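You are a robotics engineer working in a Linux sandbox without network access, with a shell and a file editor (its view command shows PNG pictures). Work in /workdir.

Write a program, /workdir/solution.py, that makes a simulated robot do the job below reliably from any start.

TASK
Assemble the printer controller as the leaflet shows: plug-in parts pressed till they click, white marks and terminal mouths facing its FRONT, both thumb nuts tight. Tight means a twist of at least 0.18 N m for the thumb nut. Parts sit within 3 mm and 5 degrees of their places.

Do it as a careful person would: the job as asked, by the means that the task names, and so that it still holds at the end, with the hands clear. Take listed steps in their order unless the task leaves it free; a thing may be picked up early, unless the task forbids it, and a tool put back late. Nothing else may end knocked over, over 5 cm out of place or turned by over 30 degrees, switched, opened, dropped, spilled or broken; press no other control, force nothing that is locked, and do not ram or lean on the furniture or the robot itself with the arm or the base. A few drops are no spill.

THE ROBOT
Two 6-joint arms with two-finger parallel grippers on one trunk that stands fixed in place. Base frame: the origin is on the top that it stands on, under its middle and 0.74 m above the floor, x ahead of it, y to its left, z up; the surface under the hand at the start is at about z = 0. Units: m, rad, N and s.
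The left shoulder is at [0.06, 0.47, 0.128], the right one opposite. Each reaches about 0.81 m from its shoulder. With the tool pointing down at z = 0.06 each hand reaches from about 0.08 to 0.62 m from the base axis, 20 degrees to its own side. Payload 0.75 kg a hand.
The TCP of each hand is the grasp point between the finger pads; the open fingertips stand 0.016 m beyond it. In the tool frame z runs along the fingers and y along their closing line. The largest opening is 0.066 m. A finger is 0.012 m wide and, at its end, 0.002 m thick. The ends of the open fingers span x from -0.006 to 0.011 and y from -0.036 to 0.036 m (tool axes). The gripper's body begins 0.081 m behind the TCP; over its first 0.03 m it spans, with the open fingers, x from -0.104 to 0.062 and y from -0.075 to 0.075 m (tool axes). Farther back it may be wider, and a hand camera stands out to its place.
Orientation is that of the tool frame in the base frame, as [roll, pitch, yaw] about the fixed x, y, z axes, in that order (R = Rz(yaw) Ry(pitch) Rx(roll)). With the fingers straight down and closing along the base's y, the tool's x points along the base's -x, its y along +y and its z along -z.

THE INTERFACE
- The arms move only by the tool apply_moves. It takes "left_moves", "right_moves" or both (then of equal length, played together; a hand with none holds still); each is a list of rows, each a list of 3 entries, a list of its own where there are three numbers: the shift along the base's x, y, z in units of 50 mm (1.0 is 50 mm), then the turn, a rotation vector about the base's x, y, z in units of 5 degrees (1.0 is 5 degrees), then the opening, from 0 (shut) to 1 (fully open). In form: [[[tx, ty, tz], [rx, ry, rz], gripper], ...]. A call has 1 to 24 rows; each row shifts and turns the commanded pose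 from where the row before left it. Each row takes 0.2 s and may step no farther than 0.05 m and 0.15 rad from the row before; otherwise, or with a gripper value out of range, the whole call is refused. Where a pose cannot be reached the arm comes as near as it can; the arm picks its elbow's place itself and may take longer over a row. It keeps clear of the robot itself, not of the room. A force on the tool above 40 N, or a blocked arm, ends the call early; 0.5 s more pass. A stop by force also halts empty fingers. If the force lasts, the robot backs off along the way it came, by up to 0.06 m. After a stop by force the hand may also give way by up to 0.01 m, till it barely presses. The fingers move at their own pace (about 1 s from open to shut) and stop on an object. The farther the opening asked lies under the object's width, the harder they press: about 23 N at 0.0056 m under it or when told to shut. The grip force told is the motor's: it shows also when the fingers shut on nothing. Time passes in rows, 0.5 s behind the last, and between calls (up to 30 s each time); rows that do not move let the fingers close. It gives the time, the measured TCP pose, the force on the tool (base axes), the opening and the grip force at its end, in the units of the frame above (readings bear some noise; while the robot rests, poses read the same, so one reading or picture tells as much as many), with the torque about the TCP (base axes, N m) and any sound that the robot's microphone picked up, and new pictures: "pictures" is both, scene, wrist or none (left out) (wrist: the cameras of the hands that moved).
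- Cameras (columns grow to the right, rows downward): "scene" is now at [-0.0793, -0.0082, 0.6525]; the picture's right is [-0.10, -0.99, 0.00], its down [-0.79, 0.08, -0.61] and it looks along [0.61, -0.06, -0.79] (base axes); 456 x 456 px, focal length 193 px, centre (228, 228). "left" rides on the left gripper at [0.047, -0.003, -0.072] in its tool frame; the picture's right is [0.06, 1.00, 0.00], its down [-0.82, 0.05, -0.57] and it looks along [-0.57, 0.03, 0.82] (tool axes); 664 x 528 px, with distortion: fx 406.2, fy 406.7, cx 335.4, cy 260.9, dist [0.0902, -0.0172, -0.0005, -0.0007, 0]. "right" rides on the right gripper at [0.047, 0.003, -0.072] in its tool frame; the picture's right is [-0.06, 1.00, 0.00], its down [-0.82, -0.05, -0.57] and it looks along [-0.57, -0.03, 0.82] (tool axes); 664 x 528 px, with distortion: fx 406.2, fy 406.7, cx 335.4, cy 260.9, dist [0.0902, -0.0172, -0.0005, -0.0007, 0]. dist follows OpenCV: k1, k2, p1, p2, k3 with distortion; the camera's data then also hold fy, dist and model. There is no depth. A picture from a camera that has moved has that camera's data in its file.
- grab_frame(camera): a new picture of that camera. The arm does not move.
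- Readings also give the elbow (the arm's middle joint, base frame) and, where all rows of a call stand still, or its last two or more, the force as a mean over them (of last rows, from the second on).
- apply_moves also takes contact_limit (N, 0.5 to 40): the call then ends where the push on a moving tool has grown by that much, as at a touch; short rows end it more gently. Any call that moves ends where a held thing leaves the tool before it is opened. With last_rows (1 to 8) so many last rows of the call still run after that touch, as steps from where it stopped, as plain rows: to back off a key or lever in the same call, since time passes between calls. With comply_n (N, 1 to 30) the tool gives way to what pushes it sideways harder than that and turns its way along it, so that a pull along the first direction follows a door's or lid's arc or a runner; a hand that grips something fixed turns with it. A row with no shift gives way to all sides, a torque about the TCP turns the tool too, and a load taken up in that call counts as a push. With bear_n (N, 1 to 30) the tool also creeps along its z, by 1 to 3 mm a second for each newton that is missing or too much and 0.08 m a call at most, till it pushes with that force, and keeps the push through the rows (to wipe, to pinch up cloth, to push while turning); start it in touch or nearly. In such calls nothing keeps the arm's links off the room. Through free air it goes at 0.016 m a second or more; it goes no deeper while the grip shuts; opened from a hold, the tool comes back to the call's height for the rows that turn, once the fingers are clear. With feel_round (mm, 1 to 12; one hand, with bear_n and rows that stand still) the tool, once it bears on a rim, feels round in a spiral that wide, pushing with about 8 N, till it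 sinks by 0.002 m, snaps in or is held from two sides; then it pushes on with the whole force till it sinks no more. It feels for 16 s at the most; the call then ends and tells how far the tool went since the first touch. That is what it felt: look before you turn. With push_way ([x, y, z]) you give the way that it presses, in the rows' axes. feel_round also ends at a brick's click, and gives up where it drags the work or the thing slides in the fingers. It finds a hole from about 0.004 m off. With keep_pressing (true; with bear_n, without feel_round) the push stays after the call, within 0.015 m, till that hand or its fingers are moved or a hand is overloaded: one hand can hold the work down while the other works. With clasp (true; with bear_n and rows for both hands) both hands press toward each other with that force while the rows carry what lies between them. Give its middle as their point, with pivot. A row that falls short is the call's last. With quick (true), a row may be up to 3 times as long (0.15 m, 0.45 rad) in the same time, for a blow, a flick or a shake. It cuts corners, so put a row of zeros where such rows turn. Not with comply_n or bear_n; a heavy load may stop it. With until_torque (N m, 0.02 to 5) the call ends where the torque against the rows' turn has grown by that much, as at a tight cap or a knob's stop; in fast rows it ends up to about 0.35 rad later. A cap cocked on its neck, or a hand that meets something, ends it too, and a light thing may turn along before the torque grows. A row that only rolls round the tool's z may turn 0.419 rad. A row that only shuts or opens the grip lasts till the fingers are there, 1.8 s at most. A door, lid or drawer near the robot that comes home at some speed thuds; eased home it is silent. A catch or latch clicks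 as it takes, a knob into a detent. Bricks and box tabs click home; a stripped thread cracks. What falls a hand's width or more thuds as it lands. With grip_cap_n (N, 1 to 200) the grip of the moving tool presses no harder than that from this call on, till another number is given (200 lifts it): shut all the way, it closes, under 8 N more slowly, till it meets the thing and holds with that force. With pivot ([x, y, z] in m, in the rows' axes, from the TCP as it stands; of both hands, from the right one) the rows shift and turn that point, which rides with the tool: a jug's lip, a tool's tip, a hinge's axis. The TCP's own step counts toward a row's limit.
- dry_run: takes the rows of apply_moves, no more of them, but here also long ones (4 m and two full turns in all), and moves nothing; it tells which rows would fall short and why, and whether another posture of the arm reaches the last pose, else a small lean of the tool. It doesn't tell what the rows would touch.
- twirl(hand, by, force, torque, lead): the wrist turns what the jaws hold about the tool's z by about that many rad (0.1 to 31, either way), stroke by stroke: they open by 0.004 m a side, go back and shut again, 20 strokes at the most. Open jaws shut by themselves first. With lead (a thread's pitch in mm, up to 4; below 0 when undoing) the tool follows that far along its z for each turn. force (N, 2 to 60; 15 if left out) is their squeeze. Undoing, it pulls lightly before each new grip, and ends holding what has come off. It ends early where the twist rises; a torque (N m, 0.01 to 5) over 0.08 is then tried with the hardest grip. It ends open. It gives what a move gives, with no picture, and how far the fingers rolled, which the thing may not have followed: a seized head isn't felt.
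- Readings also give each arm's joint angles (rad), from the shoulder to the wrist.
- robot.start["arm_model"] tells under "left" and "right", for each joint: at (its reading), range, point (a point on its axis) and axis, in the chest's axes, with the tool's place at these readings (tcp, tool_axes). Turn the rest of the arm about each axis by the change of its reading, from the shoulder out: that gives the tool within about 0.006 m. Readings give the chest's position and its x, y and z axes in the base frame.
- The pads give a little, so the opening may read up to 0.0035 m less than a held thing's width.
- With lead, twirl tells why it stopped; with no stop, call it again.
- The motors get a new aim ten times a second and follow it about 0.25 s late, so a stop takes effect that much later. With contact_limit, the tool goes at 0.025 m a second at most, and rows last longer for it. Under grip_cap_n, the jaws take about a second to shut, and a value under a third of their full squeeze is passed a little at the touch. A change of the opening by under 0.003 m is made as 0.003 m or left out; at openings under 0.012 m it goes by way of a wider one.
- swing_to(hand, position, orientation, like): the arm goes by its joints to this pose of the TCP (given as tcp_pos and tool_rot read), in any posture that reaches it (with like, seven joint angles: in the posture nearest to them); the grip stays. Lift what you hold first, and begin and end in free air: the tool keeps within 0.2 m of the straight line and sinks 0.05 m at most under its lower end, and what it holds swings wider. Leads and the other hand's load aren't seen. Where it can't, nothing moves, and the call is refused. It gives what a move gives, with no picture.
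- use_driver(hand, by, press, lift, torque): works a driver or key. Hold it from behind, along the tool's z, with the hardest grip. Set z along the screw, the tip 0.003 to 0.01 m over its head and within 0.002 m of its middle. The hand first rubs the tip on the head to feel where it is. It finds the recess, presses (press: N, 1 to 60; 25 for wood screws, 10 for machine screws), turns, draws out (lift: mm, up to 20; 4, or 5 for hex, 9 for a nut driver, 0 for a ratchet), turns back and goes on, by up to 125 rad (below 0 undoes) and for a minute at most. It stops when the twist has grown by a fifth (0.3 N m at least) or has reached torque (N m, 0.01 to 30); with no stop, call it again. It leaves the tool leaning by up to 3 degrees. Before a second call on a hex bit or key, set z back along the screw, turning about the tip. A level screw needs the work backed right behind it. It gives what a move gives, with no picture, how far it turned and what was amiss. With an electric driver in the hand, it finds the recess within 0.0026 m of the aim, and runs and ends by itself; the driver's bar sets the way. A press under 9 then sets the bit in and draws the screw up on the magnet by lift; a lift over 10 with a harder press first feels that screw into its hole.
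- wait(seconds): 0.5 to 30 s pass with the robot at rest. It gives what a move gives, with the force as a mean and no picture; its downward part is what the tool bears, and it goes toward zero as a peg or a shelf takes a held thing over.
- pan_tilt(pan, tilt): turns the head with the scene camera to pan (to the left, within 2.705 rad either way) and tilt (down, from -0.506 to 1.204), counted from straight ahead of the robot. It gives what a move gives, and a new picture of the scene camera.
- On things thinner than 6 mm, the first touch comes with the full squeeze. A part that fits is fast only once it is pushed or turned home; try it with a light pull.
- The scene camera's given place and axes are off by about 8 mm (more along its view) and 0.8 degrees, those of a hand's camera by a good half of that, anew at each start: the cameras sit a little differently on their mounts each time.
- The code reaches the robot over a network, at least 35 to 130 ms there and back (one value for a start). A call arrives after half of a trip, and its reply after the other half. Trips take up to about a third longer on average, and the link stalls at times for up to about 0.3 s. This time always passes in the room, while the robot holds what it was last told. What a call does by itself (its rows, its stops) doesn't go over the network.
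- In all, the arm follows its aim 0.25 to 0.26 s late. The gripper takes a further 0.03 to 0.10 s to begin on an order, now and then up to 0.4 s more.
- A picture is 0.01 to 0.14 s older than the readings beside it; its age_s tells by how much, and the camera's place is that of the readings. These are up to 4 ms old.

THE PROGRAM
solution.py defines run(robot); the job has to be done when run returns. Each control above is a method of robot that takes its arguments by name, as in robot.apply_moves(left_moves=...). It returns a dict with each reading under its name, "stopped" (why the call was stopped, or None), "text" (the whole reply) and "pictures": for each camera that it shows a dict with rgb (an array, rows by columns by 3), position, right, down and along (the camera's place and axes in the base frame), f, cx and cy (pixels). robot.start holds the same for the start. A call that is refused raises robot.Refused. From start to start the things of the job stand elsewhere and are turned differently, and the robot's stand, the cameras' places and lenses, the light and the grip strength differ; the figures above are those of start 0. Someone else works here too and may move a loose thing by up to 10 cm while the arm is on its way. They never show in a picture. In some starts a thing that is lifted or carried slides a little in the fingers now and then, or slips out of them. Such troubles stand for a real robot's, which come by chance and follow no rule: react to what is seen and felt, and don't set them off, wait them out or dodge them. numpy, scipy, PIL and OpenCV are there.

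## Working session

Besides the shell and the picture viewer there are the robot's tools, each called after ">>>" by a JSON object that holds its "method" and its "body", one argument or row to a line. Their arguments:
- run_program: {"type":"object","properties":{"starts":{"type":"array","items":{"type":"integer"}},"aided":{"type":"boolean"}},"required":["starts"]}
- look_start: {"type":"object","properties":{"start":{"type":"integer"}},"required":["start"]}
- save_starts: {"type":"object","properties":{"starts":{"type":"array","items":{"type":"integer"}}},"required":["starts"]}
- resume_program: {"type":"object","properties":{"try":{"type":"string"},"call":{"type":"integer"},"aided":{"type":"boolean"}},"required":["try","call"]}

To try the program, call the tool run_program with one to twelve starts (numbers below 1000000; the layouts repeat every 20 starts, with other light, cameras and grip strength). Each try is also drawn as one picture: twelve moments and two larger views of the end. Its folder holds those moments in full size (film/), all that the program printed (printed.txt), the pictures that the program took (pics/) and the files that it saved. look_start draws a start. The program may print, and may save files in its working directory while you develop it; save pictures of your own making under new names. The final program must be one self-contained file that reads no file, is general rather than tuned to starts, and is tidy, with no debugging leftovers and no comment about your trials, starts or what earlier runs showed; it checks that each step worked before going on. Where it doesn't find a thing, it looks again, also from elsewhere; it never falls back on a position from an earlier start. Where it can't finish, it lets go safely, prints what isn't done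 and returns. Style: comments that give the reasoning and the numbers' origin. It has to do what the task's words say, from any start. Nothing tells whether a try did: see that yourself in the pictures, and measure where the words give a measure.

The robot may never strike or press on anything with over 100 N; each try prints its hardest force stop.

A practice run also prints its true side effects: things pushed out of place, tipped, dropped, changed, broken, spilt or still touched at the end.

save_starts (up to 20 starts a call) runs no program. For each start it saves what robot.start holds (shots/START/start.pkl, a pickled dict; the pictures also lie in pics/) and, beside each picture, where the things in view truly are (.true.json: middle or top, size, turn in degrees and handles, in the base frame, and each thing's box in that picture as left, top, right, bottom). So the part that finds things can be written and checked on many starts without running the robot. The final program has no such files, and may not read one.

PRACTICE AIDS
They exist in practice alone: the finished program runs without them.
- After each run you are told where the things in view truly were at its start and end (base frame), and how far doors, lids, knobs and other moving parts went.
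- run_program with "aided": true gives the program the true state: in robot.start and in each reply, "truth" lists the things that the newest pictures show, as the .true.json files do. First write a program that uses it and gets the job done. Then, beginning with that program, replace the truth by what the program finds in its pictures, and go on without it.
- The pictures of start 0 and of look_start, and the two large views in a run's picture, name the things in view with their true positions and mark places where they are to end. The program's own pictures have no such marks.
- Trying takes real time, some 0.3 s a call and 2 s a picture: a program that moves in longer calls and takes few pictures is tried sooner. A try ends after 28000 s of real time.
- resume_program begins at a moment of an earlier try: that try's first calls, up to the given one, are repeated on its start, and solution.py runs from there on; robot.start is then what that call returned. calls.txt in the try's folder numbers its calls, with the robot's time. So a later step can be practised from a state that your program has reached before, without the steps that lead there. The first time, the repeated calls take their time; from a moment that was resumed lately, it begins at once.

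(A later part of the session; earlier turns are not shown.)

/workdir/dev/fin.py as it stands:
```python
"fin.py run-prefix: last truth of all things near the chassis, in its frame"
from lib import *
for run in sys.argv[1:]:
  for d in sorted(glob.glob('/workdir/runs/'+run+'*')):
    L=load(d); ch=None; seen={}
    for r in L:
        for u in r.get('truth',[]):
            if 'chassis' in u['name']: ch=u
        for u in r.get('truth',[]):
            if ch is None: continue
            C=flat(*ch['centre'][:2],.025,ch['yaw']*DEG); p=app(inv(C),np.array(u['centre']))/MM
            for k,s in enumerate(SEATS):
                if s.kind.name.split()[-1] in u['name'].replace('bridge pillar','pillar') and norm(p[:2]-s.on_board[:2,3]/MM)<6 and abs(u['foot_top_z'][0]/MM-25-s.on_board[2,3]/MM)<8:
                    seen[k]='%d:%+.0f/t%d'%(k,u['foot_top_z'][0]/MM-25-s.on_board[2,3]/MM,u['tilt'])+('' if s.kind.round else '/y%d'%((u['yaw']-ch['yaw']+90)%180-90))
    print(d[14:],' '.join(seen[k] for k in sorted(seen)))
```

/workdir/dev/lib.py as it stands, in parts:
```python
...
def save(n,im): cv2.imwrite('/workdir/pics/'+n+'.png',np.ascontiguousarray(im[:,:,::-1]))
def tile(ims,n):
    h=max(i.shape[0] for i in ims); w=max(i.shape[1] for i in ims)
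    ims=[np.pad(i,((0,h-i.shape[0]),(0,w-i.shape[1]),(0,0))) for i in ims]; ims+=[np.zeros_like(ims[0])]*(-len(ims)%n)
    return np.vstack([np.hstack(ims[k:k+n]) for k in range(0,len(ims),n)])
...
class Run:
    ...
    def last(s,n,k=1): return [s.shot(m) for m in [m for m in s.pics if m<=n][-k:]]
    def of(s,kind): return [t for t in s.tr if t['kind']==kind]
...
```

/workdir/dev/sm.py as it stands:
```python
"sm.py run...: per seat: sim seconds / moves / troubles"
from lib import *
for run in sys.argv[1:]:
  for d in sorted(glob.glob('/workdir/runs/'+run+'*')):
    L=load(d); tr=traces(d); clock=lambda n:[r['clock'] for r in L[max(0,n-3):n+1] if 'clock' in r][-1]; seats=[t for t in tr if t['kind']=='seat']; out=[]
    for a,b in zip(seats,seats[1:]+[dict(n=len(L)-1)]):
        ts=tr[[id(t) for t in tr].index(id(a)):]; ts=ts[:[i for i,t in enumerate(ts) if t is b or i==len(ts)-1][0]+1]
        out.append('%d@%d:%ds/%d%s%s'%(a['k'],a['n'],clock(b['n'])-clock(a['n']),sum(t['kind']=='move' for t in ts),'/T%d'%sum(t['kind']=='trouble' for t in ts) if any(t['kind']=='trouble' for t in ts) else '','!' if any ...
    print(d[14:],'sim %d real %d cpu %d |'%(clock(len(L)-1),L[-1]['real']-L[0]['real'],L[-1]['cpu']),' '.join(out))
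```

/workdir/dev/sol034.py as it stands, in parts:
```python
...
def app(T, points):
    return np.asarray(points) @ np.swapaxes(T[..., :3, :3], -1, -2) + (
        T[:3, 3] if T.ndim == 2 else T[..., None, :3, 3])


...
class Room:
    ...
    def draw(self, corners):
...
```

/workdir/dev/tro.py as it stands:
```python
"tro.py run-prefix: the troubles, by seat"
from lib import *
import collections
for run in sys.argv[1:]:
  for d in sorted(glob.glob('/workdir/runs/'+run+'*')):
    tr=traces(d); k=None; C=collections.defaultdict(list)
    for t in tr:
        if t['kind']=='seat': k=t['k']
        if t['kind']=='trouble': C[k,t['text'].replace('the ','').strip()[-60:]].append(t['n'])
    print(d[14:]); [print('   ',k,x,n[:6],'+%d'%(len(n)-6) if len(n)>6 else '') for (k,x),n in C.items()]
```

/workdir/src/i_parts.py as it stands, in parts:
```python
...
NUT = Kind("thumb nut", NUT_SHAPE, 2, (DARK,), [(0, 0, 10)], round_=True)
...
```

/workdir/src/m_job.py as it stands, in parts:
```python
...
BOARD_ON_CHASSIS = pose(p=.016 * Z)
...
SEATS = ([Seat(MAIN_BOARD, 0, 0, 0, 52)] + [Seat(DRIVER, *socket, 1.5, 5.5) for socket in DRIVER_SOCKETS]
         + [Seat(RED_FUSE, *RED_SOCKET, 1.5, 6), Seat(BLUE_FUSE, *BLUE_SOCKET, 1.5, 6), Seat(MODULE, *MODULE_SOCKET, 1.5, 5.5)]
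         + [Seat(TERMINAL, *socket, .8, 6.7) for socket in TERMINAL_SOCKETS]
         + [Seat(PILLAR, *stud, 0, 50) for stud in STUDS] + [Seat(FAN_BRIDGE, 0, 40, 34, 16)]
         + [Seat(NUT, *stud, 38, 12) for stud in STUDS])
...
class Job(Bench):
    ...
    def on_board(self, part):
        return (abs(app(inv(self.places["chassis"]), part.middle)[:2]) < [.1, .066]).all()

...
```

>>> {"method": "run_program", "body": {
  "starts": [72,67,71,41,42,44,45,49,55,57],
  "aided": true
}}

```text
start 72: the program ran to its end; ended at 3022 s after 1539 calls; force stops 0; side effects: none; picture: runs/038_start72/film.png
truly, at the start (base frame, m): controller chassis middle [0.295, 0.0, 0.042], turned -90.0 degrees; main board middle [0.228, 0.25, 0.031], turned -90.0 degrees; bridge pillar middle [0.428, -0.168, 0.026], turned -72.0 degrees; bridge pillar middle [0.321, -0.136, 0.026], turned 137.0 degrees; fan bridge middle [0.375, 0.25, 0.027], turned -90.0 degrees; motor driver middle [0.423, -0.118, 0.02], turned -157.0 degrees; motor driver middle [0.396, -0.044, 0.02], turned -98.0 degrees; motor driver middle [0.433, -0.33, 0.02], turned -19.0 degrees; motor driver middle [0.239, -0.147, 0.02], turned 163.0 degrees; motor driver middle [0.416, -0.385, 0.011], turned -19.0 degrees; network module middle [0.412, -0.006, 0.018], turned 99.0 degrees; flat fuse middle [0.29, -0.324, 0.012], turned -23.0 degrees; flat fuse middle [0.338, -0.368, 0.012], turned -105.0 degrees; terminal block middle [0.069, -0.124, 0.007], turned 9.0 degrees; terminal block middle [0.151, -0.384, 0.007], turned 131.0 degrees; terminal block middle [-0.013, -0.291, 0.007], turned -116.0 degrees
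truly, at the end (base frame, m): controller chassis middle [0.292, 0.001, 0.042], turned -92.0 degrees; main board middle [0.291, 0.0, 0.035], turned -92.0 degrees; fan bridge middle [0.332, -0.002, 0.067], turned 88.0 degrees; network module middle [0.292, 0.066, 0.035], turned -92.0 degrees; terminal block middle [0.248, 0.019, 0.037], turned -92.0 degrees; terminal block middle [0.246, -0.016, 0.037], turned -92.0 degrees; terminal block middle [0.245, -0.052, 0.037], turned -92.0 degrees; terminal block middle [0.249, 0.055, 0.037], turned -92.0 degrees; thumb nut middle [0.328, -0.085, 0.07], turned 23.0 degrees; thumb nut middle [0.335, 0.083, 0.07], turned -33.0 degrees
terminal block: the right arm was stopped: out of reach

start 67: the program ran to its end; ended at 3779 s after 1989 calls; force stops 1, the hardest at 40 N; side effects: none; picture: runs/038_start67/film.png
truly, at the start (base frame, m): controller chassis middle [0.345, 0.0, 0.042], turned -90.0 degrees; main board middle [0.278, 0.25, 0.031], turned -90.0 degrees; bridge pillar middle [0.399, -0.148, 0.026], turned 24.0 degrees; bridge pillar middle [0.458, 0.034, 0.026], turned -7.0 degrees; fan bridge middle [0.425, 0.25, 0.027], turned -90.0 degrees; motor driver middle [0.478, -0.108, 0.02], turned -161.0 degrees; motor driver middle [0.445, -0.218, 0.022], turned 126.0 degrees; motor driver middle [0.37, -0.247, 0.022], turned -90.0 degrees; motor driver middle [0.39, -0.363, 0.02], turned -156.0 degrees; motor driver middle [0.522, -0.309, 0.01], turned 100.0 degrees; network module middle [0.463, -0.058, 0.018], turned 110.0 degrees; flat fuse middle [0.398, -0.313, 0.012], turned -31.0 degrees; flat fuse middle [0.315, -0.272, 0.012], turned 71.0 degrees; terminal block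 middle [0.15, -0.164, 0.007], turned 110.0 degrees; terminal block middle [0.08, -0.252, 0.007], turned 20.0 degrees; terminal block middle [0.072, -0.299, 0.007], turned 77.0 degrees
truly, at the end (base frame, m): controller chassis middle [0.346, 0.004, 0.042], turned -91.0 degrees; main board middle [0.345, 0.004, 0.035], turned -91.0 degrees; bridge pillar middle [0.387, 0.087, 0.042], turned 148.0 degrees; fan bridge middle [0.386, 0.003, 0.067], turned 89.0 degrees; network module middle [0.344, 0.07, 0.035], turned -91.0 degrees; flat fuse middle [0.343, -0.042, 0.036], turned 89.0 degrees; flat fuse middle [0.343, -0.07, 0.036], turned -92.0 degrees; terminal block middle [0.302, 0.058, 0.037], turned -91.0 degrees; terminal block middle [0.302, 0.022, 0.037], turned -91.0 degrees; terminal block middle [0.301, -0.014, 0.037], turned -91.0 degrees; terminal block middle [0.301, -0.05, 0.037], turned -91.0 degrees; thumb nut middle [0.385, -0.08, 0.07], turned 128.0 degrees; thumb nut middle [0.387, 0.088, 0.07], turned 117.0 degrees
main board: the left arm was stopped: stopped in row 5 (left hand): the held thing left the tool; the commanded pose is now the measured one
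terminal block: the terminal block is not in its seat

start 71: the program ran to its end; ended at 3392 s after 1704 calls; force stops 0; side effects: none; picture: runs/038_start71/film.png
truly, at the start (base frame, m): controller chassis middle [0.345, 0.0, 0.042], turned -90.0 degrees; main board middle [0.278, 0.25, 0.031], turned -90.0 degrees; bridge pillar middle [0.459, -0.152, 0.026], turned -118.0 degrees; bridge pillar middle [0.463, 0.044, 0.026], turned -50.0 degrees; fan bridge middle [0.425, 0.25, 0.027], turned -90.0 degrees; motor driver middle [0.416, -0.208, 0.02], turned -155.0 degrees; motor driver middle [0.462, -0.09, 0.02], turned -73.0 degrees; motor driver middle [0.37, -0.247, 0.022], turned -90.0 degrees; motor driver middle [0.461, -0.397, 0.011], turned 155.0 degrees; motor driver middle [0.514, -0.274, 0.011], turned -49.0 degrees; network module middle [0.405, -0.163, 0.018], turned -161.0 degrees; flat fuse middle [0.486, -0.242, 0.012], turned 52.0 degrees; flat fuse middle [0.289, -0.207, 0.012], turned 157.0 degrees; terminal block middle [0.123, -0.175, 0.007], turned 38.0 degrees; terminal block middle [0.216, -0.253, 0.016], turned -52.0 degrees; terminal block middle [0.211, -0.34, 0.016], turned -63.0 degrees
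truly, at the end (base frame, m): controller chassis middle [0.346, 0.003, 0.042], turned -91.0 degrees; main board middle [0.346, 0.002, 0.035], turned -91.0 degrees; fan bridge middle [0.387, 0.001, 0.067], turned 89.0 degrees; network module middle [0.345, 0.068, 0.036], turned -91.0 degrees; terminal block middle [0.302, 0.021, 0.037], turned -91.0 degrees; terminal block middle [0.301, -0.051, 0.037], turned -91.0 degrees; terminal block middle [0.302, -0.015, 0.037], turned -91.0 degrees; terminal block middle [0.303, 0.057, 0.037], turned -91.0 degrees; thumb nut middle [0.388, 0.086, 0.07], turned -2.0 degrees; thumb nut middle [0.385, -0.082, 0.07], turned -110.0 degrees
terminal block: the terminal block has turned in the fingers

start 41: the program ran to its end; ended at 3201 s after 1679 calls; force stops 0; side effects: none; picture: runs/038_start41/film.png
truly, at the start (base frame, m): controller chassis middle [0.345, 0.0, 0.042], turned -90.0 degrees; main board middle [0.278, 0.25, 0.031], turned -90.0 degrees; bridge pillar middle [0.341, -0.208, 0.026], turned -90.0 degrees; bridge pillar middle [0.473, -0.091, 0.026], turned -154.0 degrees; fan bridge middle [0.425, 0.25, 0.027], turned -90.0 degrees; motor driver middle [0.461, -0.013, 0.02], turned -44.0 degrees; motor driver middle [0.406, -0.158, 0.02], turned 87.0 degrees; motor driver middle [0.398, -0.308, 0.02], turned -24.0 degrees; motor driver middle [0.347, -0.322, 0.02], turned 149.0 degrees; motor driver middle [0.513, -0.291, 0.013], turned 118.0 degrees; network module middle [0.305, -0.175, 0.021], turned -90.0 degrees; flat fuse middle [0.471, -0.227, 0.012], turned -94.0 degrees; flat fuse middle [0.303, -0.373, 0.01], turned -90.0 degrees; terminal block middle [0.24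, -0.137, 0.016], turned -111.0 degrees; terminal block middle [0.211, -0.301, 0.016], turned 21.0 degrees; terminal block middle [0.05, -0.299, 0.007], turned 94.0 degrees
truly, at the end (base frame, m): controller chassis middle [0.344, 0.003, 0.042], turned -90.0 degrees; main board middle [0.344, 0.002, 0.035], turned -90.0 degrees; fan bridge middle [0.384, 0.002, 0.067], turned 90.0 degrees; motor driver middle [0.386, 0.001, 0.037], turned -91.0 degrees; network module middle [0.342, 0.068, 0.035], turned -90.0 degrees; flat fuse middle [0.342, -0.044, 0.036], turned 89.0 degrees; terminal block middle [0.3, 0.056, 0.037], turned -91.0 degrees; terminal block middle [0.299, -0.052, 0.037], turned -90.0 degrees; terminal block middle [0.3, -0.016, 0.037], turned -90.0 degrees; thumb nut middle [0.385, 0.086, 0.07], turned 85.0 degrees; thumb nut middle [0.384, -0.082, 0.07], turned -101.0 degrees
red fuse: the red fuse is not where it was

start 42: the program ran to its end; ended at 3405 s after 1714 calls; force stops 1, the hardest at 40 N; side effects: none; picture: runs/038_start42/film.png
truly, at the start (base frame, m): controller chassis middle [0.348, 0.017, 0.042], turned -90.0 degrees; main board middle [0.282, 0.268, 0.031], turned -90.0 degrees; bridge pillar middle [0.47, 0.044, 0.026], turned -100.0 degrees; bridge pillar middle [0.393, -0.191, 0.026], turned 137.0 degrees; fan bridge middle [0.429, 0.267, 0.027], turned -90.0 degrees; motor driver middle [0.325, -0.115, 0.02], turned 80.0 degrees; motor driver middle [0.462, -0.029, 0.02], turned 141.0 degrees; motor driver middle [0.345, -0.293, 0.02], turned -77.0 degrees; motor driver middle [0.491, -0.323, 0.02], turned 12.0 degrees; motor driver middle [0.297, -0.382, 0.01], turned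 -109.0 degrees; network module middle [0.307, -0.157, 0.021], turned -90.0 degrees; flat fuse middle [0.404, -0.269, 0.012], turned 4.0 degrees; flat fuse middle [0.337, -0.244, 0.012], turned 20.0 degrees; terminal block middle [0.244, -0.379, 0.007], turned 126.0 degrees; thumb nut middle [0.442, -0.248, 0.017], turned -90.0 degrees; thumb nut middle [0.441, -0.308, 0.017], turned -90.0 degrees
truly, at the end (base frame, m): controller chassis middle [0.347, 0.022, 0.042], turned -89.0 degrees; main board middle [0.346, 0.022, 0.035], turned -89.0 degrees; fan bridge middle [0.386, 0.022, 0.067], turned 90.0 degrees; network module middle [0.344, 0.088, 0.035], turned -90.0 degrees; terminal block middle [0.302, 0.075, 0.037], turned -89.0 degrees; thumb nut middle [0.386, 0.107, 0.07], turned -158.0 degrees
terminal block: the terminal block has turned in the fingers

start 44: the program ran to its end; ended at 3576 s after 1777 calls; force stops 1, the hardest at 43 N; side effects: none; picture: runs/038_start44/film.png
truly, at the start (base frame, m): controller chassis middle [0.299, 0.038, 0.042], turned -90.0 degrees; main board middle [0.231, 0.287, 0.031], turned -90.0 degrees; bridge pillar middle [0.432, -0.132, 0.026], turned -38.0 degrees; bridge pillar middle [0.427, -0.08, 0.026], turned 19.0 degrees; fan bridge middle [0.378, 0.288, 0.027], turned -90.0 degrees; motor driver middle [0.349, -0.105, 0.021], turned 116.0 degrees; motor driver middle [0.425, -0.033, 0.02], turned -15.0 degrees; motor driver middle [0.324, -0.209, 0.022], turned -90.0 degrees; motor driver middle [0.441, -0.249, 0.02], turned 105.0 degrees; motor driver middle [0.292, -0.327, 0.02], turned -126.0 degrees; network module middle [0.261, -0.107, 0.018], turned -93.0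 degrees; terminal block middle [0.045, -0.086, 0.007], turned 46.0 degrees; terminal block middle [0.028, -0.203, 0.007], turned -42.0 degrees; terminal block middle [0.157, -0.26, 0.016], turned 11.0 degrees; thumb nut middle [0.393, -0.19, 0.017], turned 105.0 degrees; thumb nut middle [0.385, -0.291, 0.017], turned 85.0 degrees
truly, at the end (base frame, m): controller chassis middle [0.296, 0.04, 0.042], turned -90.0 degrees; main board middle [0.295, 0.039, 0.035], turned -90.0 degrees; fan bridge middle [0.336, 0.039, 0.067], turned 90.0 degrees; motor driver middle [0.338, 0.092, 0.037], turned -90.0 degrees; network module middle [0.294, 0.105, 0.035], turned -90.0 degrees; terminal block middle [0.251, 0.021, 0.037], turned -90.0 degrees; terminal block middle [0.251, 0.057, 0.037], turned -90.0 degrees; terminal block middle [0.252, 0.093, 0.037], turned -90.0 degrees; thumb nut middle [0.337, 0.123, 0.07], turned -110.0 degrees; thumb nut middle [0.335, -0.045, 0.07], turned 56.0 degrees
red fuse: the red fuse cannot be seated as it is held
red fuse: the red fuse cannot be seated as it is held
red fuse: the red fuse cannot be seated as it is held
red fuse: the red fuse is not where it was

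start 45: the program ran to its end; ended at 3116 s after 1646 calls; force stops 0; side effects: none; picture: runs/038_start45/film.png
truly, at the start (base frame, m): controller chassis middle [0.345, 0.0, 0.042], turned -90.0 degrees; main board middle [0.278, 0.25, 0.031], turned -90.0 degrees; bridge pillar middle [0.453, -0.003, 0.026], turned 97.0 degrees; fan bridge middle [0.425, 0.25, 0.027], turned -90.0 degrees; motor driver middle [0.448, -0.043, 0.02], turned 121.0 degrees; motor driver middle [0.311, -0.199, 0.021], turned 57.0 degrees; motor driver middle [0.297, -0.399, 0.01], turned 16.0 degrees; motor driver middle [0.413, -0.369, 0.02], turned 141.0 degrees; motor driver middle [0.353, -0.364, 0.02], turned -105.0 degrees; network module middle [0.327, -0.156, 0.019], turned 83.0 degrees; flat fuse middle [0.505, -0.29, 0.003], turned 65.0 degrees; flat fuse middle [0.328, -0.266, 0.012], turned 99.0 degrees; terminal block middle [0.068, -0.138, 0.007], turned 143.0 degrees; terminal block middle [0.096, -0.299, 0.007], turned -128.0 degrees; terminal block middle [0.197, -0.287, 0.016], turned -89.0 degrees; terminal block middle [0.2, -0.358, 0.016], turned 31.0 degrees
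truly, at the end (base frame, m): controller chassis middle [0.344, 0.005, 0.042], turned -90.0 degrees; main board middle [0.343, 0.004, 0.035], turned -90.0 degrees; bridge pillar middle [0.383, 0.089, 0.042], turned 173.0 degrees; fan bridge middle [0.383, 0.005, 0.067], turned -90.0 degrees; network module middle [0.341, 0.07, 0.036], turned -89.0 degrees; flat fuse middle [0.341, -0.042, 0.036], turned -90.0 degrees; flat fuse middle [0.341, -0.07, 0.036], turned -90.0 degrees; terminal block middle [0.299, -0.014, 0.037], turned -90.0 degrees; terminal block middle [0.299, 0.022, 0.037], turned -90.0 degrees; terminal block middle [0.299, -0.05, 0.037], turned -90.0 degrees; thumb nut middle [0.383, 0.089, 0.07], turned 42.0 degrees; thumb nut middle [0.384, -0.079, 0.07], turned 144.0 degrees

start 49: the program ran to its end; ended at 3493 s after 1844 calls; force stops 0; side effects: none; picture: runs/038_start49/film.png
truly, at the start (base frame, m): controller chassis middle [0.345, 0.0, 0.042], turned -90.0 degrees; main board middle [0.278, 0.25, 0.031], turned -90.0 degrees; bridge pillar middle [0.472, 0.122, 0.026], turned 94.0 degrees; bridge pillar middle [0.486, -0.048, 0.026], turned 138.0 degrees; fan bridge middle [0.425, 0.25, 0.027], turned -90.0 degrees; motor driver middle [0.346, -0.143, 0.021], turned 149.0 degrees; motor driver middle [0.336, -0.216, 0.02], turned 176.0 degrees; motor driver middle [0.355, -0.363, 0.02], turned -103.0 degrees; motor driver middle [0.433, -0.355, 0.02], turned -160.0 degrees; motor driver middle [0.512, -0.324, 0.013], turned -63.0 degrees; network module middle [0.295, -0.138, 0.018], turned -113.0 degrees; flat fuse middle [0.315, -0.273, 0.012], turned 119.0 degrees; flat fuse middle [0.395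, -0.373, 0.01], turned -90.0 degrees; terminal block middle [0.204, -0.288, 0.016], turned 87.0 degrees; terminal block middle [0.065, -0.271, 0.007], turned -61.0 degrees; thumb nut middle [0.44, -0.265, 0.017], turned -90.0 degrees
truly, at the end (base frame, m): controller chassis middle [0.349, 0.004, 0.042], turned -90.0 degrees; main board middle [0.348, 0.003, 0.035], turned -90.0 degrees; fan bridge middle [0.389, 0.003, 0.067], turned -90.0 degrees; thumb nut middle [0.231, 0.004, 0.017], turned 45.0 degrees; controller kit board middle [0.341, 0.001, 0.01], turned -90.0 degrees; controller leaflet middle [0.62, -0.01, 0.133], turned -91.0 degrees
thumb nut: the thumb nut is not in its seat
thumb nut: the thumb nut does not go in
thumb nut: the thumb nut does not go in
thumb nut: the thumb nut does not go in
thumb nut: the thumb nut does not go in
16 too long

start 55: the program ran to its end; ended at 3444 s after 1668 calls; force stops 0; side effects: none; picture: runs/038_start55/film.png
truly, at the start (base frame, m): controller chassis middle [0.345, 0.05, 0.042], turned -90.0 degrees; main board middle [0.278, 0.3, 0.031], turned -90.0 degrees; bridge pillar middle [0.472, 0.136, 0.026], turned 156.0 degrees; bridge pillar middle [0.475, -0.157, 0.026], turned 170.0 degrees; fan bridge middle [0.425, 0.3, 0.027], turned -90.0 degrees; motor driver middle [0.46, 0.019, 0.02], turned -147.0 degrees; motor driver middle [0.432, -0.112, 0.022], turned 102.0 degrees; motor driver middle [0.291, -0.343, 0.013], turned -176.0 degrees; motor driver middle [0.445, -0.317, 0.02], turned 132.0 degrees; motor driver middle [0.318, -0.217, 0.02], turned -93.0 degrees; network module middle [0.453, 0.09, 0.018], turned 112.0 degrees; flat fuse middle [0.391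, -0.33, 0.003], turned 0.0 degrees; terminal block middle [0.136, -0.091, 0.007], turned 175.0 degrees; terminal block middle [0.119, -0.161, 0.007], turned 81.0 degrees; terminal block middle [0.215, -0.196, 0.016], turned 54.0 degrees; terminal block middle [0.176, -0.244, 0.007], turned 92.0 degrees
truly, at the end (base frame, m): controller chassis middle [0.348, 0.053, 0.042], turned -90.0 degrees; main board middle [0.348, 0.052, 0.035], turned -90.0 degrees; bridge pillar middle [0.388, -0.031, 0.042], turned 140.0 degrees; fan bridge middle [0.388, 0.052, 0.067], turned -90.0 degrees; motor driver middle [0.39, 0.025, 0.037], turned -91.0 degrees; motor driver middle [0.39, 0.052, 0.037], turned -91.0 degrees; motor driver middle [0.39, 0.079, 0.037], turned -90.0 degrees; network module middle [0.346, 0.118, 0.035], turned -91.0 degrees; flat fuse middle [0.346, 0.006, 0.036], turned 90.0 degrees; flat fuse middle [0.346, -0.022, 0.036], turned -89.0 degrees; terminal block middle [0.304, 0.106, 0.037], turned -90.0 degrees; terminal block middle [0.304, 0.07, 0.037], turned -90.0 degrees; terminal block middle [0.304, 0.034, 0.037], turned -90.0 degrees; terminal block middle [0.304, -0.002, 0.037], turned -90.0 degrees; thumb nut middle [0.223, 0.0, 0.032], turned -20.0 degrees; controller kit board middle [0.341, 0.051, 0.01], turned -90.0 degrees
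motor driver: the motor driver cannot be seated as it is held
16 no thumb nut is to be found

start 57: the program ran to its end; ended at 3239 s after 1643 calls; force stops 0; side effects: none; picture: runs/038_start57/film.png
truly, at the start (base frame, m): controller chassis middle [0.345, 0.0, 0.042], turned -90.0 degrees; main board middle [0.278, 0.25, 0.031], turned -90.0 degrees; bridge pillar middle [0.347, -0.138, 0.026], turned 83.0 degrees; bridge pillar middle [0.425, -0.145, 0.026], turned 64.0 degrees; fan bridge middle [0.425, 0.25, 0.027], turned -90.0 degrees; motor driver middle [0.459, -0.023, 0.02], turned 84.0 degrees; motor driver middle [0.326, -0.256, 0.02], turned 177.0 degrees; motor driver middle [0.489, -0.367, 0.02], turned -102.0 degrees; motor driver middle [0.294, -0.358, 0.02], turned -32.0 degrees; network module middle [0.468, 0.045, 0.018], turned 118.0 degrees; flat fuse middle [0.349, -0.378, 0.007], turned -90.0 degrees; flat fuse middle [0.325, -0.311, 0.012], turned -128.0 degrees; thumb nut middle [0.44, -0.265, 0.017], turned -90.0 degrees; thumb nut middle [0.44, -0.325, 0.017], turned -90.0 degrees; controller kit board middle [0.34, 0.0, 0.01], turned -90.0 degrees; controller leaflet middle [0.61, 0.0, 0.133], turned -90.0 degrees
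truly, at the end (base frame, m): controller chassis middle [0.338, -0.001, 0.042], turned -93.0 degrees; main board middle [0.338, -0.002, 0.035], turned -93.0 degrees; fan bridge middle [0.378, -0.004, 0.067], turned 87.0 degrees; motor driver middle [0.38, -0.004, 0.037], turned -93.0 degrees; network module middle [0.339, 0.064, 0.036], turned -93.0 degrees; thumb nut middle [0.382, 0.081, 0.07], turned -161.0 degrees; thumb nut middle [0.375, -0.087, 0.07], turned 2.0 degrees
```

```bash
cd /workdir/dev; python sm.py 038 2>&1 | sed 's/@[0-9]*//g' | cut -c1-260; python fin.py 038 | cut -c1-250; python tro.py 038 | cut -c1-200
```

```text
038_start41 sim 3201 real 5879 cpu 228 | 0:99s/1 1:121s/1 2:98s/1 3:87s/1 4:108s/1 5:170s/2 6:253s/4/T1 7:211s/3 8:91s/1 9:227s/3 10:195s/3 11:195s/3 12:136s/2 13:96s/1 14:95s/1 15:79s/1 16:355s/2 17:308s/1
038_start42 sim 3404 real 6185 cpu 231 | 0:85s/1 1:166s/2 2:169s/2 3:105s/1 4:72s/1 5:156s/2 6:226s/3 7:210s/3 8:162s/2 9:294s/3/T1 10:154s/2 11:143s/2 12:202s/3 13:105s/1 14:90s/1 15:82s/1 16:377s/2 17:313s/1
038_start44 sim 3576 real 6416 cpu 239 | 0:86s/1 1:101s/1 2:95s/1 3:115s/1 4:99s/1 5:93s/1 6:721s/8/T4 7:146s/2 8:104s/1 9:216s/3 10:178s/2 11:158s/2 12:142s/2 13:120s/1 14:94s/1 15:152s/2 16:366s/2 17:301s/1
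038_start45 sim 3116 real 5647 cpu 197 | 0:100s/1 1:179s/2 2:130s/1 3:95s/1 4:85s/1 5:165s/2 6:144s/2 7:137s/2 8:111s/1 9:204s/3 10:147s/2 11:220s/3 12:150s/2 13:99s/1 14:152s/2 15:83s/1 16:341s/2 17:289s/1
038_start49 sim 3493 real 6273 cpu 255 | 0:88s/1 1:102s/1 2:77s/1 3:113s/1 4:87s/1 5:139s/2 6:149s/2 7:222s/3 8:102s/1 9:211s/3 10:140s/2 11:212s/3 12:128s/2 13:109s/1 14:110s/1 15:69s/1 16:1148s/7/T6!
038_start55 sim 3444 real 5380 cpu 258 | 0:90s/1 1:174s/2/T1 2:152s/2 3:104s/1 4:92s/1 5:117s/1 6:253s/3 7:209s/3 8:112s/1 9:220s/3 10:158s/2 11:170s/2 12:153s/2 13:188s/2 14:109s/1 15:72s/1 16:819s/2/T1!
038_start57 sim 3239 real 5970 cpu 209 | 0:99s/1 1:156s/2 2:95s/1 3:94s/1 4:113s/1 5:93s/1 6:163s/2 7:196s/3 8:102s/1 9:239s/3 10:156s/2 11:217s/3 12:201s/3 13:93s/1 14:109s/1 15:95s/1 16:377s/2 17:364s/1
038_start67 sim 3779 real 6635 cpu 271 | 0:148s/2/T1 1:113s/1 2:88s/1 3:90s/1 4:76s/1 5:240s/3 6:256s/3 7:139s/2 8:153s/2 9:470s/5/T1 10:214s/3 11:195s/3 12:329s/2 13:94s/1 14:96s/1 15:91s/1 16:354s/2 17:339s/1
038_start71 sim 3392 real 5987 cpu 246 | 0:79s/1 1:92s/1 2:99s/1 3:83s/1 4:160s/2 5:318s/2 6:230s/3 7:135s/2 8:123s/1 9:150s/2 10:270s/3/T1 11:194s/3 12:188s/3 13:78s/1 14:81s/1 15:81s/1 16:380s/2 17:352s/2
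038_start72 sim 3022 real 5582 cpu 217 | 0:87s/1 1:116s/1 2:101s/1 3:78s/1 4:82s/1 5:99s/1 6:97s/1 7:147s/2 8:113s/1 9:208s/3 10:158s/2 11:235s/3/T1 12:267s/2 13:102s/1 14:85s/1 15:85s/1 16:335s/2 17:332s/1
038_start41 0:-2/t0/y0 1:-0/t0/y0 2:-0/t0/y0 3:-0/t1/y-1 4:-0/t0/y0 5:-0/t0/y0 6:-0/t0/y-1 7:-0/t0/y-2 8:-0/t1/y0 9:+0/t0/y-1 10:+0/t0/y0 11:+0/t0/y0 12:+0/t0/y0 13:+0/t0 14:+0/t0 15:-0/t0/y0 16:+0/t0
038_start42 0:-2/t0/y0 1:+0/t0/y-1 2:-0/t0/y-1 3:-0/t0/y-1 4:-0/t0/y0 5:-0/t0/y-1 6:-0/t0/y1 7:-0/t0/y0 8:-0/t0/y-1 9:+0/t0/y0 10:+0/t0/y0 11:+0/t0/y-1 12:+0/t0/y0 13:+0/t0 14:+0/t0 15:-0/t0/y-1 16:+0/t0 17:+0/t0
038_start44 0:-2/t0/y0 1:-0/t0/y0 2:-0/t0/y-1 3:-0/t0/y-1 4:-0/t0/y0 5:-0/t0/y-1 6:-0/t2/y0 7:-0/t0/y0 8:-0/t1/y0 9:+0/t0/y0 10:+0/t0/y0 11:+0/t0/y0 12:+0/t0/y0 13:+0/t0 14:+0/t0 15:-0/t0/y0 16:+0/t0 17:+0/t0
038_start45 0:-2/t0/y0 1:-0/t0/y1 2:-0/t1/y-1 3:-0/t0/y0 4:-0/t0/y0 5:-0/t1/y0 6:-0/t1/y0 7:-0/t0/y0 8:-0/t2/y1 9:+0/t0/y0 10:+0/t0/y0 11:+0/t0/y0 12:+0/t0/y0 13:+0/t0 14:+0/t180 15:-0/t0/y0 16:+0/t0 17:+0/t0
038_start49 0:-2/t0/y0 1:-0/t0/y0 2:-0/t0/y0 3:-0/t1/y-1 4:-0/t0/y0 5:-0/t0/y0 6:-0/t0/y0 7:-0/t0/y0 8:-0/t2/y0 9:+0/t0/y0 10:+0/t0/y0 11:+0/t0/y0 12:+0/t0/y0 13:+0/t0 14:+0/t0 15:-0/t0/y0 16:+0/t0
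038_start55 0:-2/t0/y0 1:-0/t0/y0 2:-0/t0/y0 3:-0/t0/y-1 4:-0/t2/y-1 5:-0/t1/y0 6:-0/t1/y0 7:-0/t0/y1 8:-0/t0/y-1 9:+0/t0/y0 10:+0/t0/y0 11:+0/t0/y0 12:+0/t0/y0 13:+0/t0 14:+0/t0 15:-0/t0/y0
038_start57 0:-2/t0/y0 1:-0/t0/y1 2:-0/t0/y0 3:-0/t0/y0 4:-0/t0/y2 5:-0/t0/y0 6:+0/t0/y1 7:-0/t0/y0 8:-0/t1/y0 9:+0/t0/y0 10:+0/t0/y0 11:+0/t0/y0 12:+0/t0/y0 13:+0/t0 14:+0/t0 15:-0/t0/y0 16:+0/t0 17:+0/t0
038_start67 0:-2/t0/y0 1:-0/t0/y0 2:-0/t0/y0 3:-0/t0/y0 4:-0/t1/y0 5:-0/t0/y-1 6:-0/t0/y0 7:-0/t0/y-1 8:-0/t0/y0 9:+0/t0/y0 10:+0/t0/y0 11:+0/t0/y0 12:+0/t0/y0 13:+0/t0 14:+0/t0 15:-0/t0/y0 16:+0/t0
038_start71 0:-2/t0/y0 1:-0/t0/y0 2:-0/t0/y-1 3:-0/t1/y-1 4:-0/t0/y0 5:-0/t0/y0 6:-0/t0/y1 7:-0/t0/y1 8:-0/t3/y0 9:+0/t0/y0 10:+0/t0/y0 11:+0/t0/y0 12:+0/t0/y0 13:+0/t0 14:+0/t0 15:-0/t0/y0 16:+0/t0
038_start72 0:-2/t0/y0 1:-0/t0/y-1 2:-0/t0/y-1 3:-0/t0/y0 4:-0/t0/y-1 5:-0/t0/y-1 6:+0/t0/y0 7:-0/t1/y0 8:-0/t0/y0 9:+0/t0/y0 10:+0/t0/y0 11:+0/t0/y0 12:+0/t0/y0 13:+0/t0 14:+0/t0 15:-0/t0/y0
038_start41
    6 red fuse is not where it was [541] 
038_start42
    9 terminal block has turned in fingers [798] 
038_start44
    6 red fuse cannot be seated as it is held [421, 498, 542] 
    6 red fuse is not where it was [583] 
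038_start45
038_start49
    16 thumb nut is not in its seat [1413] 
    16 thumb nut does not go in [1553, 1639, 1730, 1824] 
    16 HOPELESS too long [1844] 
038_start55
    1 motor driver cannot be seated as it is held [177] 
    16 HOPELESS no thumb nut is to be found [1668] 
038_start57
038_start67
    0 d): held thing left tool; commanded pose is now measured one [132] 
    9 terminal block is not in its seat [892] 
038_start71
    10 terminal block has turned in fingers [835] 
038_start72
    11 right arm was stopped: out of reach [772] 
```

```bash
cd /workdir/dev; python sm.py 038_start49 038_start55 | grep -o "1[5-7]@[0-9]*:[0-9]*s" | tr '\n' ' '; echo; n=$(python sm.py 038_start55 | grep -o " 16@[0-9]*" | cut -c5-); python tv.py 038_start55 $n 9999 | cut -c1-220 | head -70
```

```text
15@1158:69s 16@1202:1148s 15@1258:72s 16@1306:819s 
1306 ckpt 16 2625.0
1306 seat 16 thumb nut
1314 stock 3 thum 442,-269,8 t0 w0.87 a0.61 l0.5
1314 move thumb nut right via cost 2.3 tilt 0 lean 0/0 w 25.7 gap 3.5 tip [-2  0  3] y [0 1 0] z [ 0.  0. -1.]
1318 before [-0.7 0.0 -0.1 | -0 -0 0] a 0.66 n 248 
1322 gripped 24.1 of 25.7 [-0.4  0.  -0.1]
1325 held [-0.1 0.3 -0.0 | 0 0 -0] a 0.58 n 170 w 24.1 near 0.52
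1327 held [-0.1 0.2 0.0 | 0 0 -0] a 0.63 n 166 w 24.1 near 0.56
1345 stock 3 thum 220,0,8 t0 w0.55 a0.49 l0.7
1352 stock 6 
1359 stock 3 thum 441,-209,8 t0 w0.61 a0.51 l0.5
1365 stock 6 thum 442,-209,8 t0 w0.71 a0.52 l0.6
1365 move thumb nut right via cost 2.3 tilt 0 lean 0/0 w 25.7 gap 3.5 tip [-2  0  3] y [0 1 0] z [ 0.  0. -1.]
1368 before [-0.2 -0.1 0.3 | 0 0 0] a 0.66 n 247 
1382 gripped 24.4 of 25.7 [-0.2  0.  -0.4]
1385 held [-0.2 0.2 -0.0 | 0 0 -0] a 0.59 n 167 w 24.4 near 0.67
1387 held [-0.2 0.2 -0.0 | 0 0 -0] a 0.54 n 167 w 24.4 near 0.53
1390 blocked ('owed', array([-0.  , -0.  , -0.01])) ('gap', array([-0.  , -0.  , -0.01, -0.01,  0.  ,  0.  ]))
1394 blocked ('owed', array([-0.  , -0.  , -0.02])) ('gap', array([-0.  , -0.  , -0.01, -0.02,  0.01,  0.  ]))
1404 stock 3 
1461 stock 25 
1468 stock 3 
1474 stock 3 
1496 stock 8 
1541 stock 19 
1573 stock 12 
1619 stock 19 
1627 stock 3 
1668 stock 19 
1668 trouble HOPELESS no thumb nut is to be found
```

```bash
cd /workdir/dev; cat v1.py; python tv.py 038_start49 1202 1650 | cut -c1-200 | head -90
```

```text
"v1.py run call x y kind: offline inspect"
from t6 import *
import lib
rej=[]
lib.trace=lambda kind,**kw: rej.append(kw) if kind=='rejected' else None
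run,n,x,y=sys.argv[1],int(sys.argv[2]),float(sys.argv[3]),float(sys.argv[4]); cnt=int(sys.argv[5]) if len(sys.argv)>5 else 3
R=Run(run); ck=[t for t in R.of('ckpt') if t['n']<=n][-1]; ALL=KINDS+[MAIN_BOARD,FAN_BRIDGE]
b=B(as_arms(R),dict(ck['places']),[],R.leaflet); b.mounted=[(ALL[k],T) for k,T in ck['mounted']]
shots=R.last(n,cnt); pts=grid(*[np.arange(-.04,.04,.003)]*2,[0]); b.take_stock(shots,pts[norm(pts)<.04]+[x,y,0])
print(run,n,[(p.kind.name,(p.middle/MM).round().tolist(),int(p.tilt/DEG),round(p.worth,2),round(p.agreed,2),round(p.lead,2)) for p in b.parts],'rej',[(t['part'] and (t['part'][0][:4],round(t['part'][1],2),round(t['part'][2],2))) for t in rej])
save('v_%s_%d'%(run,n),tile([draw(s,[(p.kind.solid,p.T) for p in b.parts],3,at=np.array([x,y,.01]),half=70) for s in shots],3))
1202 ckpt 16 2344.9
1202 seat 16 thumb nut
1210 stock 3 thum 431,-316,9 t0 w0.41 a0.66 l0.6
1210 move thumb nut right via cost 2.3 tilt 0 lean 0/0 w 25.7 gap 3.5 tip [-2  0  3] y [0 1 0] z [ 0.  0. -1.]
1215 before [0.1 0.2 -0.1 | 0 0 -0] a 0.68 n 259 
1219 gripped 24.9 of 25.7 [ 0.9  0.  -1.5]
1222 held [-0.0 0.1 0.2 | 0 0 -0] a 0.55 n 164 w 24.9 near 0.70
1225 held [0.1 0.2 0.2 | 0 -0 0] a 0.60 n 174 w 24.9 near 0.57
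1238 stock 3 thum 240,-2,8 t0 w0.89 a0.59 l0.6
1238 move thumb nut left final cost 0.3 tilt 0 lean 0/0 w 25.7 gap 3.5 tip [-2  0  3] y [0 1 0] z [ 0.  0. -1.]
1245 before [-0.1 -0.5 0.3 | 0 -0 -0] a 0.67 n 251 
1256 gripped 24.6 of 25.7 [ 0.4 -0.  -1.1]
1259 held [-0.4 0.1 -0.1 | 0 0 -0] a 0.54 n 166 w 24.6 near 0.34
1261 held [-0.3 0.0 -0.1 | 0 0 -0] a 0.59 n 165 w 24.6 near 0.36
1266 held [-0.3 0.0 -0.2 | 0 0 0] a 0.55 n 165 w 24.6 near 0.35
1266 chassis [-0.4 0.3 -0.2 | -0 -0 -0] a 0.36 n 532 
1274 hover [0.3 -0.2 13.0 | 0 -0 -0] 
1277 borne [-1.4 0.1 5.0 | 0 0 0] 
1281 stroke 2.0 [0.1 0.7 0. ] 4 [ 0.1 -0.5 -0.6 -1.1]
1301 stroke 7.6 [0.7 0.8 0. ] 9 [-0.7 -0.5 -0.2  0.3  0.5  0.7  0.6  0.2 -0.4]
1318 stroke 13.2 [0.8 1.1 0. ] 9 [-0.2 -0.2  0.   0.6  0.3 -0.  -0.2 -0.4 -0.3]
1331 stroke 18.8 [0.7 1.3 0. ] 9 [-0.2  0.1  0.3  0.3 -0.1 -0.1 -0.2  0.1 -0. ]
1348 stroke 24.4 [0.6 1.5 0. ] 9 [-0.  -0.1  0.3  0.1  0.  -0.2 -0.2 -0.1 -0.2]
1362 stroke 30.0 [-0.3  2.5  0. ] 9 [ 0.   0.   1.1  1.4 -0.2 -2.  -2.4 -1.7 -0.2]
1377 stroke 35.6 [-1.1  2.8  0. ] 9 [ 0.8  1.   0.8  0.1 -0.3 -0.8 -1.  -0.5 -0. ]
1395 twist 0.04 q 0.16 lag 0.044 w 24.3 [0.1 0.1 0. ]
1396 twist 0.33 q 0.17 lag 0.070 w 24.3 [0.1 0.  0.1]
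1397 twist 0.42 q 0.20 lag 0.080 w 24.3 [0.1 0.2 0. ]
1409 chassis [-0.2 0.2 0.6 | 0 0 -0] a 0.46 n 3013 
1409 result [-0.4 1.2 -0.1 | 2 0 -0] a 0.45 col 0
1413 chassis [0.1 -0.1 0.6 | -0 0 -0] a 0.45 n 3790 
1413 result [0.1 0.2 -0.4 | 1 -3 1] a 0.46 col 0
1413 trouble the thumb nut is not in its seat
1435 stock 7 
1444 stock 3 thum 447,-268,8 t0 w0.82 a0.58 l0.8
1444 move thumb nut right via cost 2.4 tilt 0 lean 0/0 w 25.7 gap 3.5 tip [-2  0  3] y [0 1 0] z [ 0.  0. -1.]
1447 before [0.3 0.3 0.3 | 0 -0 0] a 0.73 n 266 
1453 gripped 24.6 of 25.7 [-0.3 -0.  -1.2]
1456 held [-0.3 0.2 -0.0 | 0 0 -0] a 0.48 n 170 w 24.6 near 0.64
1460 held [-0.4 0.2 0.1 | 0 0 -0] a 0.47 n 163 w 24.6 near 0.57
1477 stock 3 thum 239,-0,8 t0 w0.91 a0.62 l0.6
1477 move thumb nut left final cost 0.3 tilt 0 lean 0/0 w 25.7 gap 3.5 tip [-3  0  3] y [0 1 0] z [ 0.  0. -1.]
1483 before [-0.7 -0.2 0.4 | -0 -0 -0] a 0.68 n 244 
1491 gripped 24.9 of 25.7 [ 0.3  0.  -0.5]
1494 held [-0.2 0.1 -0.2 | 0 -0 -0] a 0.53 n 169 w 24.9 near 0.40
1497 held [-0.2 0.1 -0.1 | 0 -0 -0] a 0.52 n 165 w 24.9 near 0.35
1497 chassis [-0.2 0.2 0.0 | 0 -0 -0] a 0.42 n 730 
1502 held [-0.2 0.1 -0.1 | 0 -0 -0] a 0.57 n 161 w 24.9 near 0.38
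1502 chassis [-0.3 0.3 -0.0 | 0 -0 -0] a 0.36 n 531 
1512 hover [-0.7 -1.4 13.3 | -0 0 0] 
1515 borne [1.6 0.7 12.6 | 1 -1 -0] 
1519 held [-0.5 0.3 -0.3 | 0 0 -0] a 0.49 n 164 w 24.9 near 0.29
1519 chassis [-0.2 0.2 0.0 | -0 0 -0] a 0.42 n 685 
1523 held [-0.0 0.0 -0.0 | -0 0 0] a 0.52 n 161 w 24.9 near 0.29
1523 chassis [-0.3 0.3 -0.1 | -0 -0 -0] a 0.36 n 551 
1533 hover [-0.5 -0.4 13.5 | -0 0 0] 
1536 borne [0.6 0.2 12.3 | 0 -1 0] 
1540 held [-0.1 -0.0 -0.0 | -0 -0 0] a 0.51 n 162 w 24.9 near 0.31
1540 chassis [-0.2 0.2 -0.2 | -0 -0 -0] a 0.38 n 698 
1548 held [0.0 0.0 -0.1 | -0 -0 0] a 0.52 n 163 w 24.9 near 0.30
1548 chassis [-0.3 0.3 -0.1 | 0 -0 -0] a 0.48 n 600 
1548 hover [0.3 -0.2 14.8 | -0 -0 -0] 
1551 borne [1.1 1.2 12.6 | 1 -1 -0] 
1553 trouble the thumb nut does not go in
1562 held [0.2 -0.1 -0.2 | -0 -0 0] a 0.57 n 168 w 24.9 near 0.32
1577 stock 3 thum 240,2,9 t0 w0.68 a0.60 l0.6
1577 move thumb nut left final cost 0.3 tilt 0 lean 0/0 w 25.7 gap 3.5 tip [-2  0  3] y [0 1 0] z [ 0.  0. -1.]
1582 before [-0.1 -0.1 -0.0 | 0 0 0] a 0.71 n 255 
1592 gripped 24.9 of 25.7 [-0.1  0.  -1.5]
1595 held [-0.2 0.0 0.2 | 0 0 -0] a 0.49 n 169 w 24.9 near 0.41
1597 held [-0.2 0.0 0.2 | 0 0 0] a 0.48 n 168 w 24.9 near 0.37
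1597 chassis [-0.2 0.1 -0.1 | -0 -0 -0] a 0.49 n 771 
1603 held [-0.1 0.0 0.1 | 0 0 0] a 0.54 n 164 w 24.9 near 0.41
1603 chassis [-0.3 0.2 -0.1 | -0 -0 -0] a 0.36 n 537 
1603 hover [-0.3 -0.1 15.0 | -0 0 -0] 
1606 borne [1.2 1.3 13.5 | 1 -1 0] 
1610 held [-0.5 0.2 -0.1 | 0 0 0] a 0.46 n 159 w 24.9 near 0.32
1610 chassis [-0.3 0.2 -0.0 | -0 -0 -0] a 0.38 n 664 
1613 held [0.1 0.0 -0.1 | 0 0 -0] a 0.50 n 161 w 24.9 near 0.31
1613 chassis [-0.3 0.2 -0.1 | -0 -0 -0] a 0.37 n 553 
1617 hover [0.2 0.1 13.3 | -0 0 0] 
1620 borne [0.9 0.7 13.4 | 1 -1 -0] 
1624 held [0.0 0.0 -0.0 | 0 0 -0] a 0.56 n 162 w 24.9 near 0.32
1624 chassis [-0.2 0.2 -0.2 | -0 -0 -0] a 0.40 n 691 
1629 held [0.1 -0.0 -0.1 | 0 -0 -0] a 0.56 n 160 w 24.9 near 0.33
1629 chassis [-0.3 0.3 -0.0 | -0 -0 -0] a 0.36 n 541 
1634 hover [0.2 0.0 14.3 | -0 0 0] 
1637 borne [1.3 1.4 13.5 | 1 -1 0] 
1639 trouble the thumb nut does not go in
```

```bash
cd /workdir/dev; cat > v21.py <<'EOF'
from t6 import *
ims=[]
for run,n,T in (('038_start55',1345,None),('038_start49',1409,None),('038_start49',1413,None),('038_start57',None,None)):
    R=Run(run)
    if n is None: n=[t for t in R.of('result')][-1]['n']
    st=[t for t in R.tr if t['n']==n and t['kind'] in('stock','result')][-1]
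    if st['kind']=='stock': T=st['parts'][0][1]; shots=R.last(n,3)[:2]
    else:
        ch=[t for t in R.tr if t['n']==n and t['kind']=='chassis'][-1]['T']; k=[t for t in R.of('seat') if t['n']<n][-1]['k']; T=ch@BOARD_ON_CHASSIS@SEATS[k].on_board@st['T']; shots=R.last(n,2)
    for s in shots:
        at=app(T,NUT.middle); ims+=[draw(s,[],3,at=at,half=55),draw(s,[(NUT.solid,T)],3,at=at,half=55)]
save('a',tile(ims,4))
EOF
python v21.py
```

```text
(no output)
```

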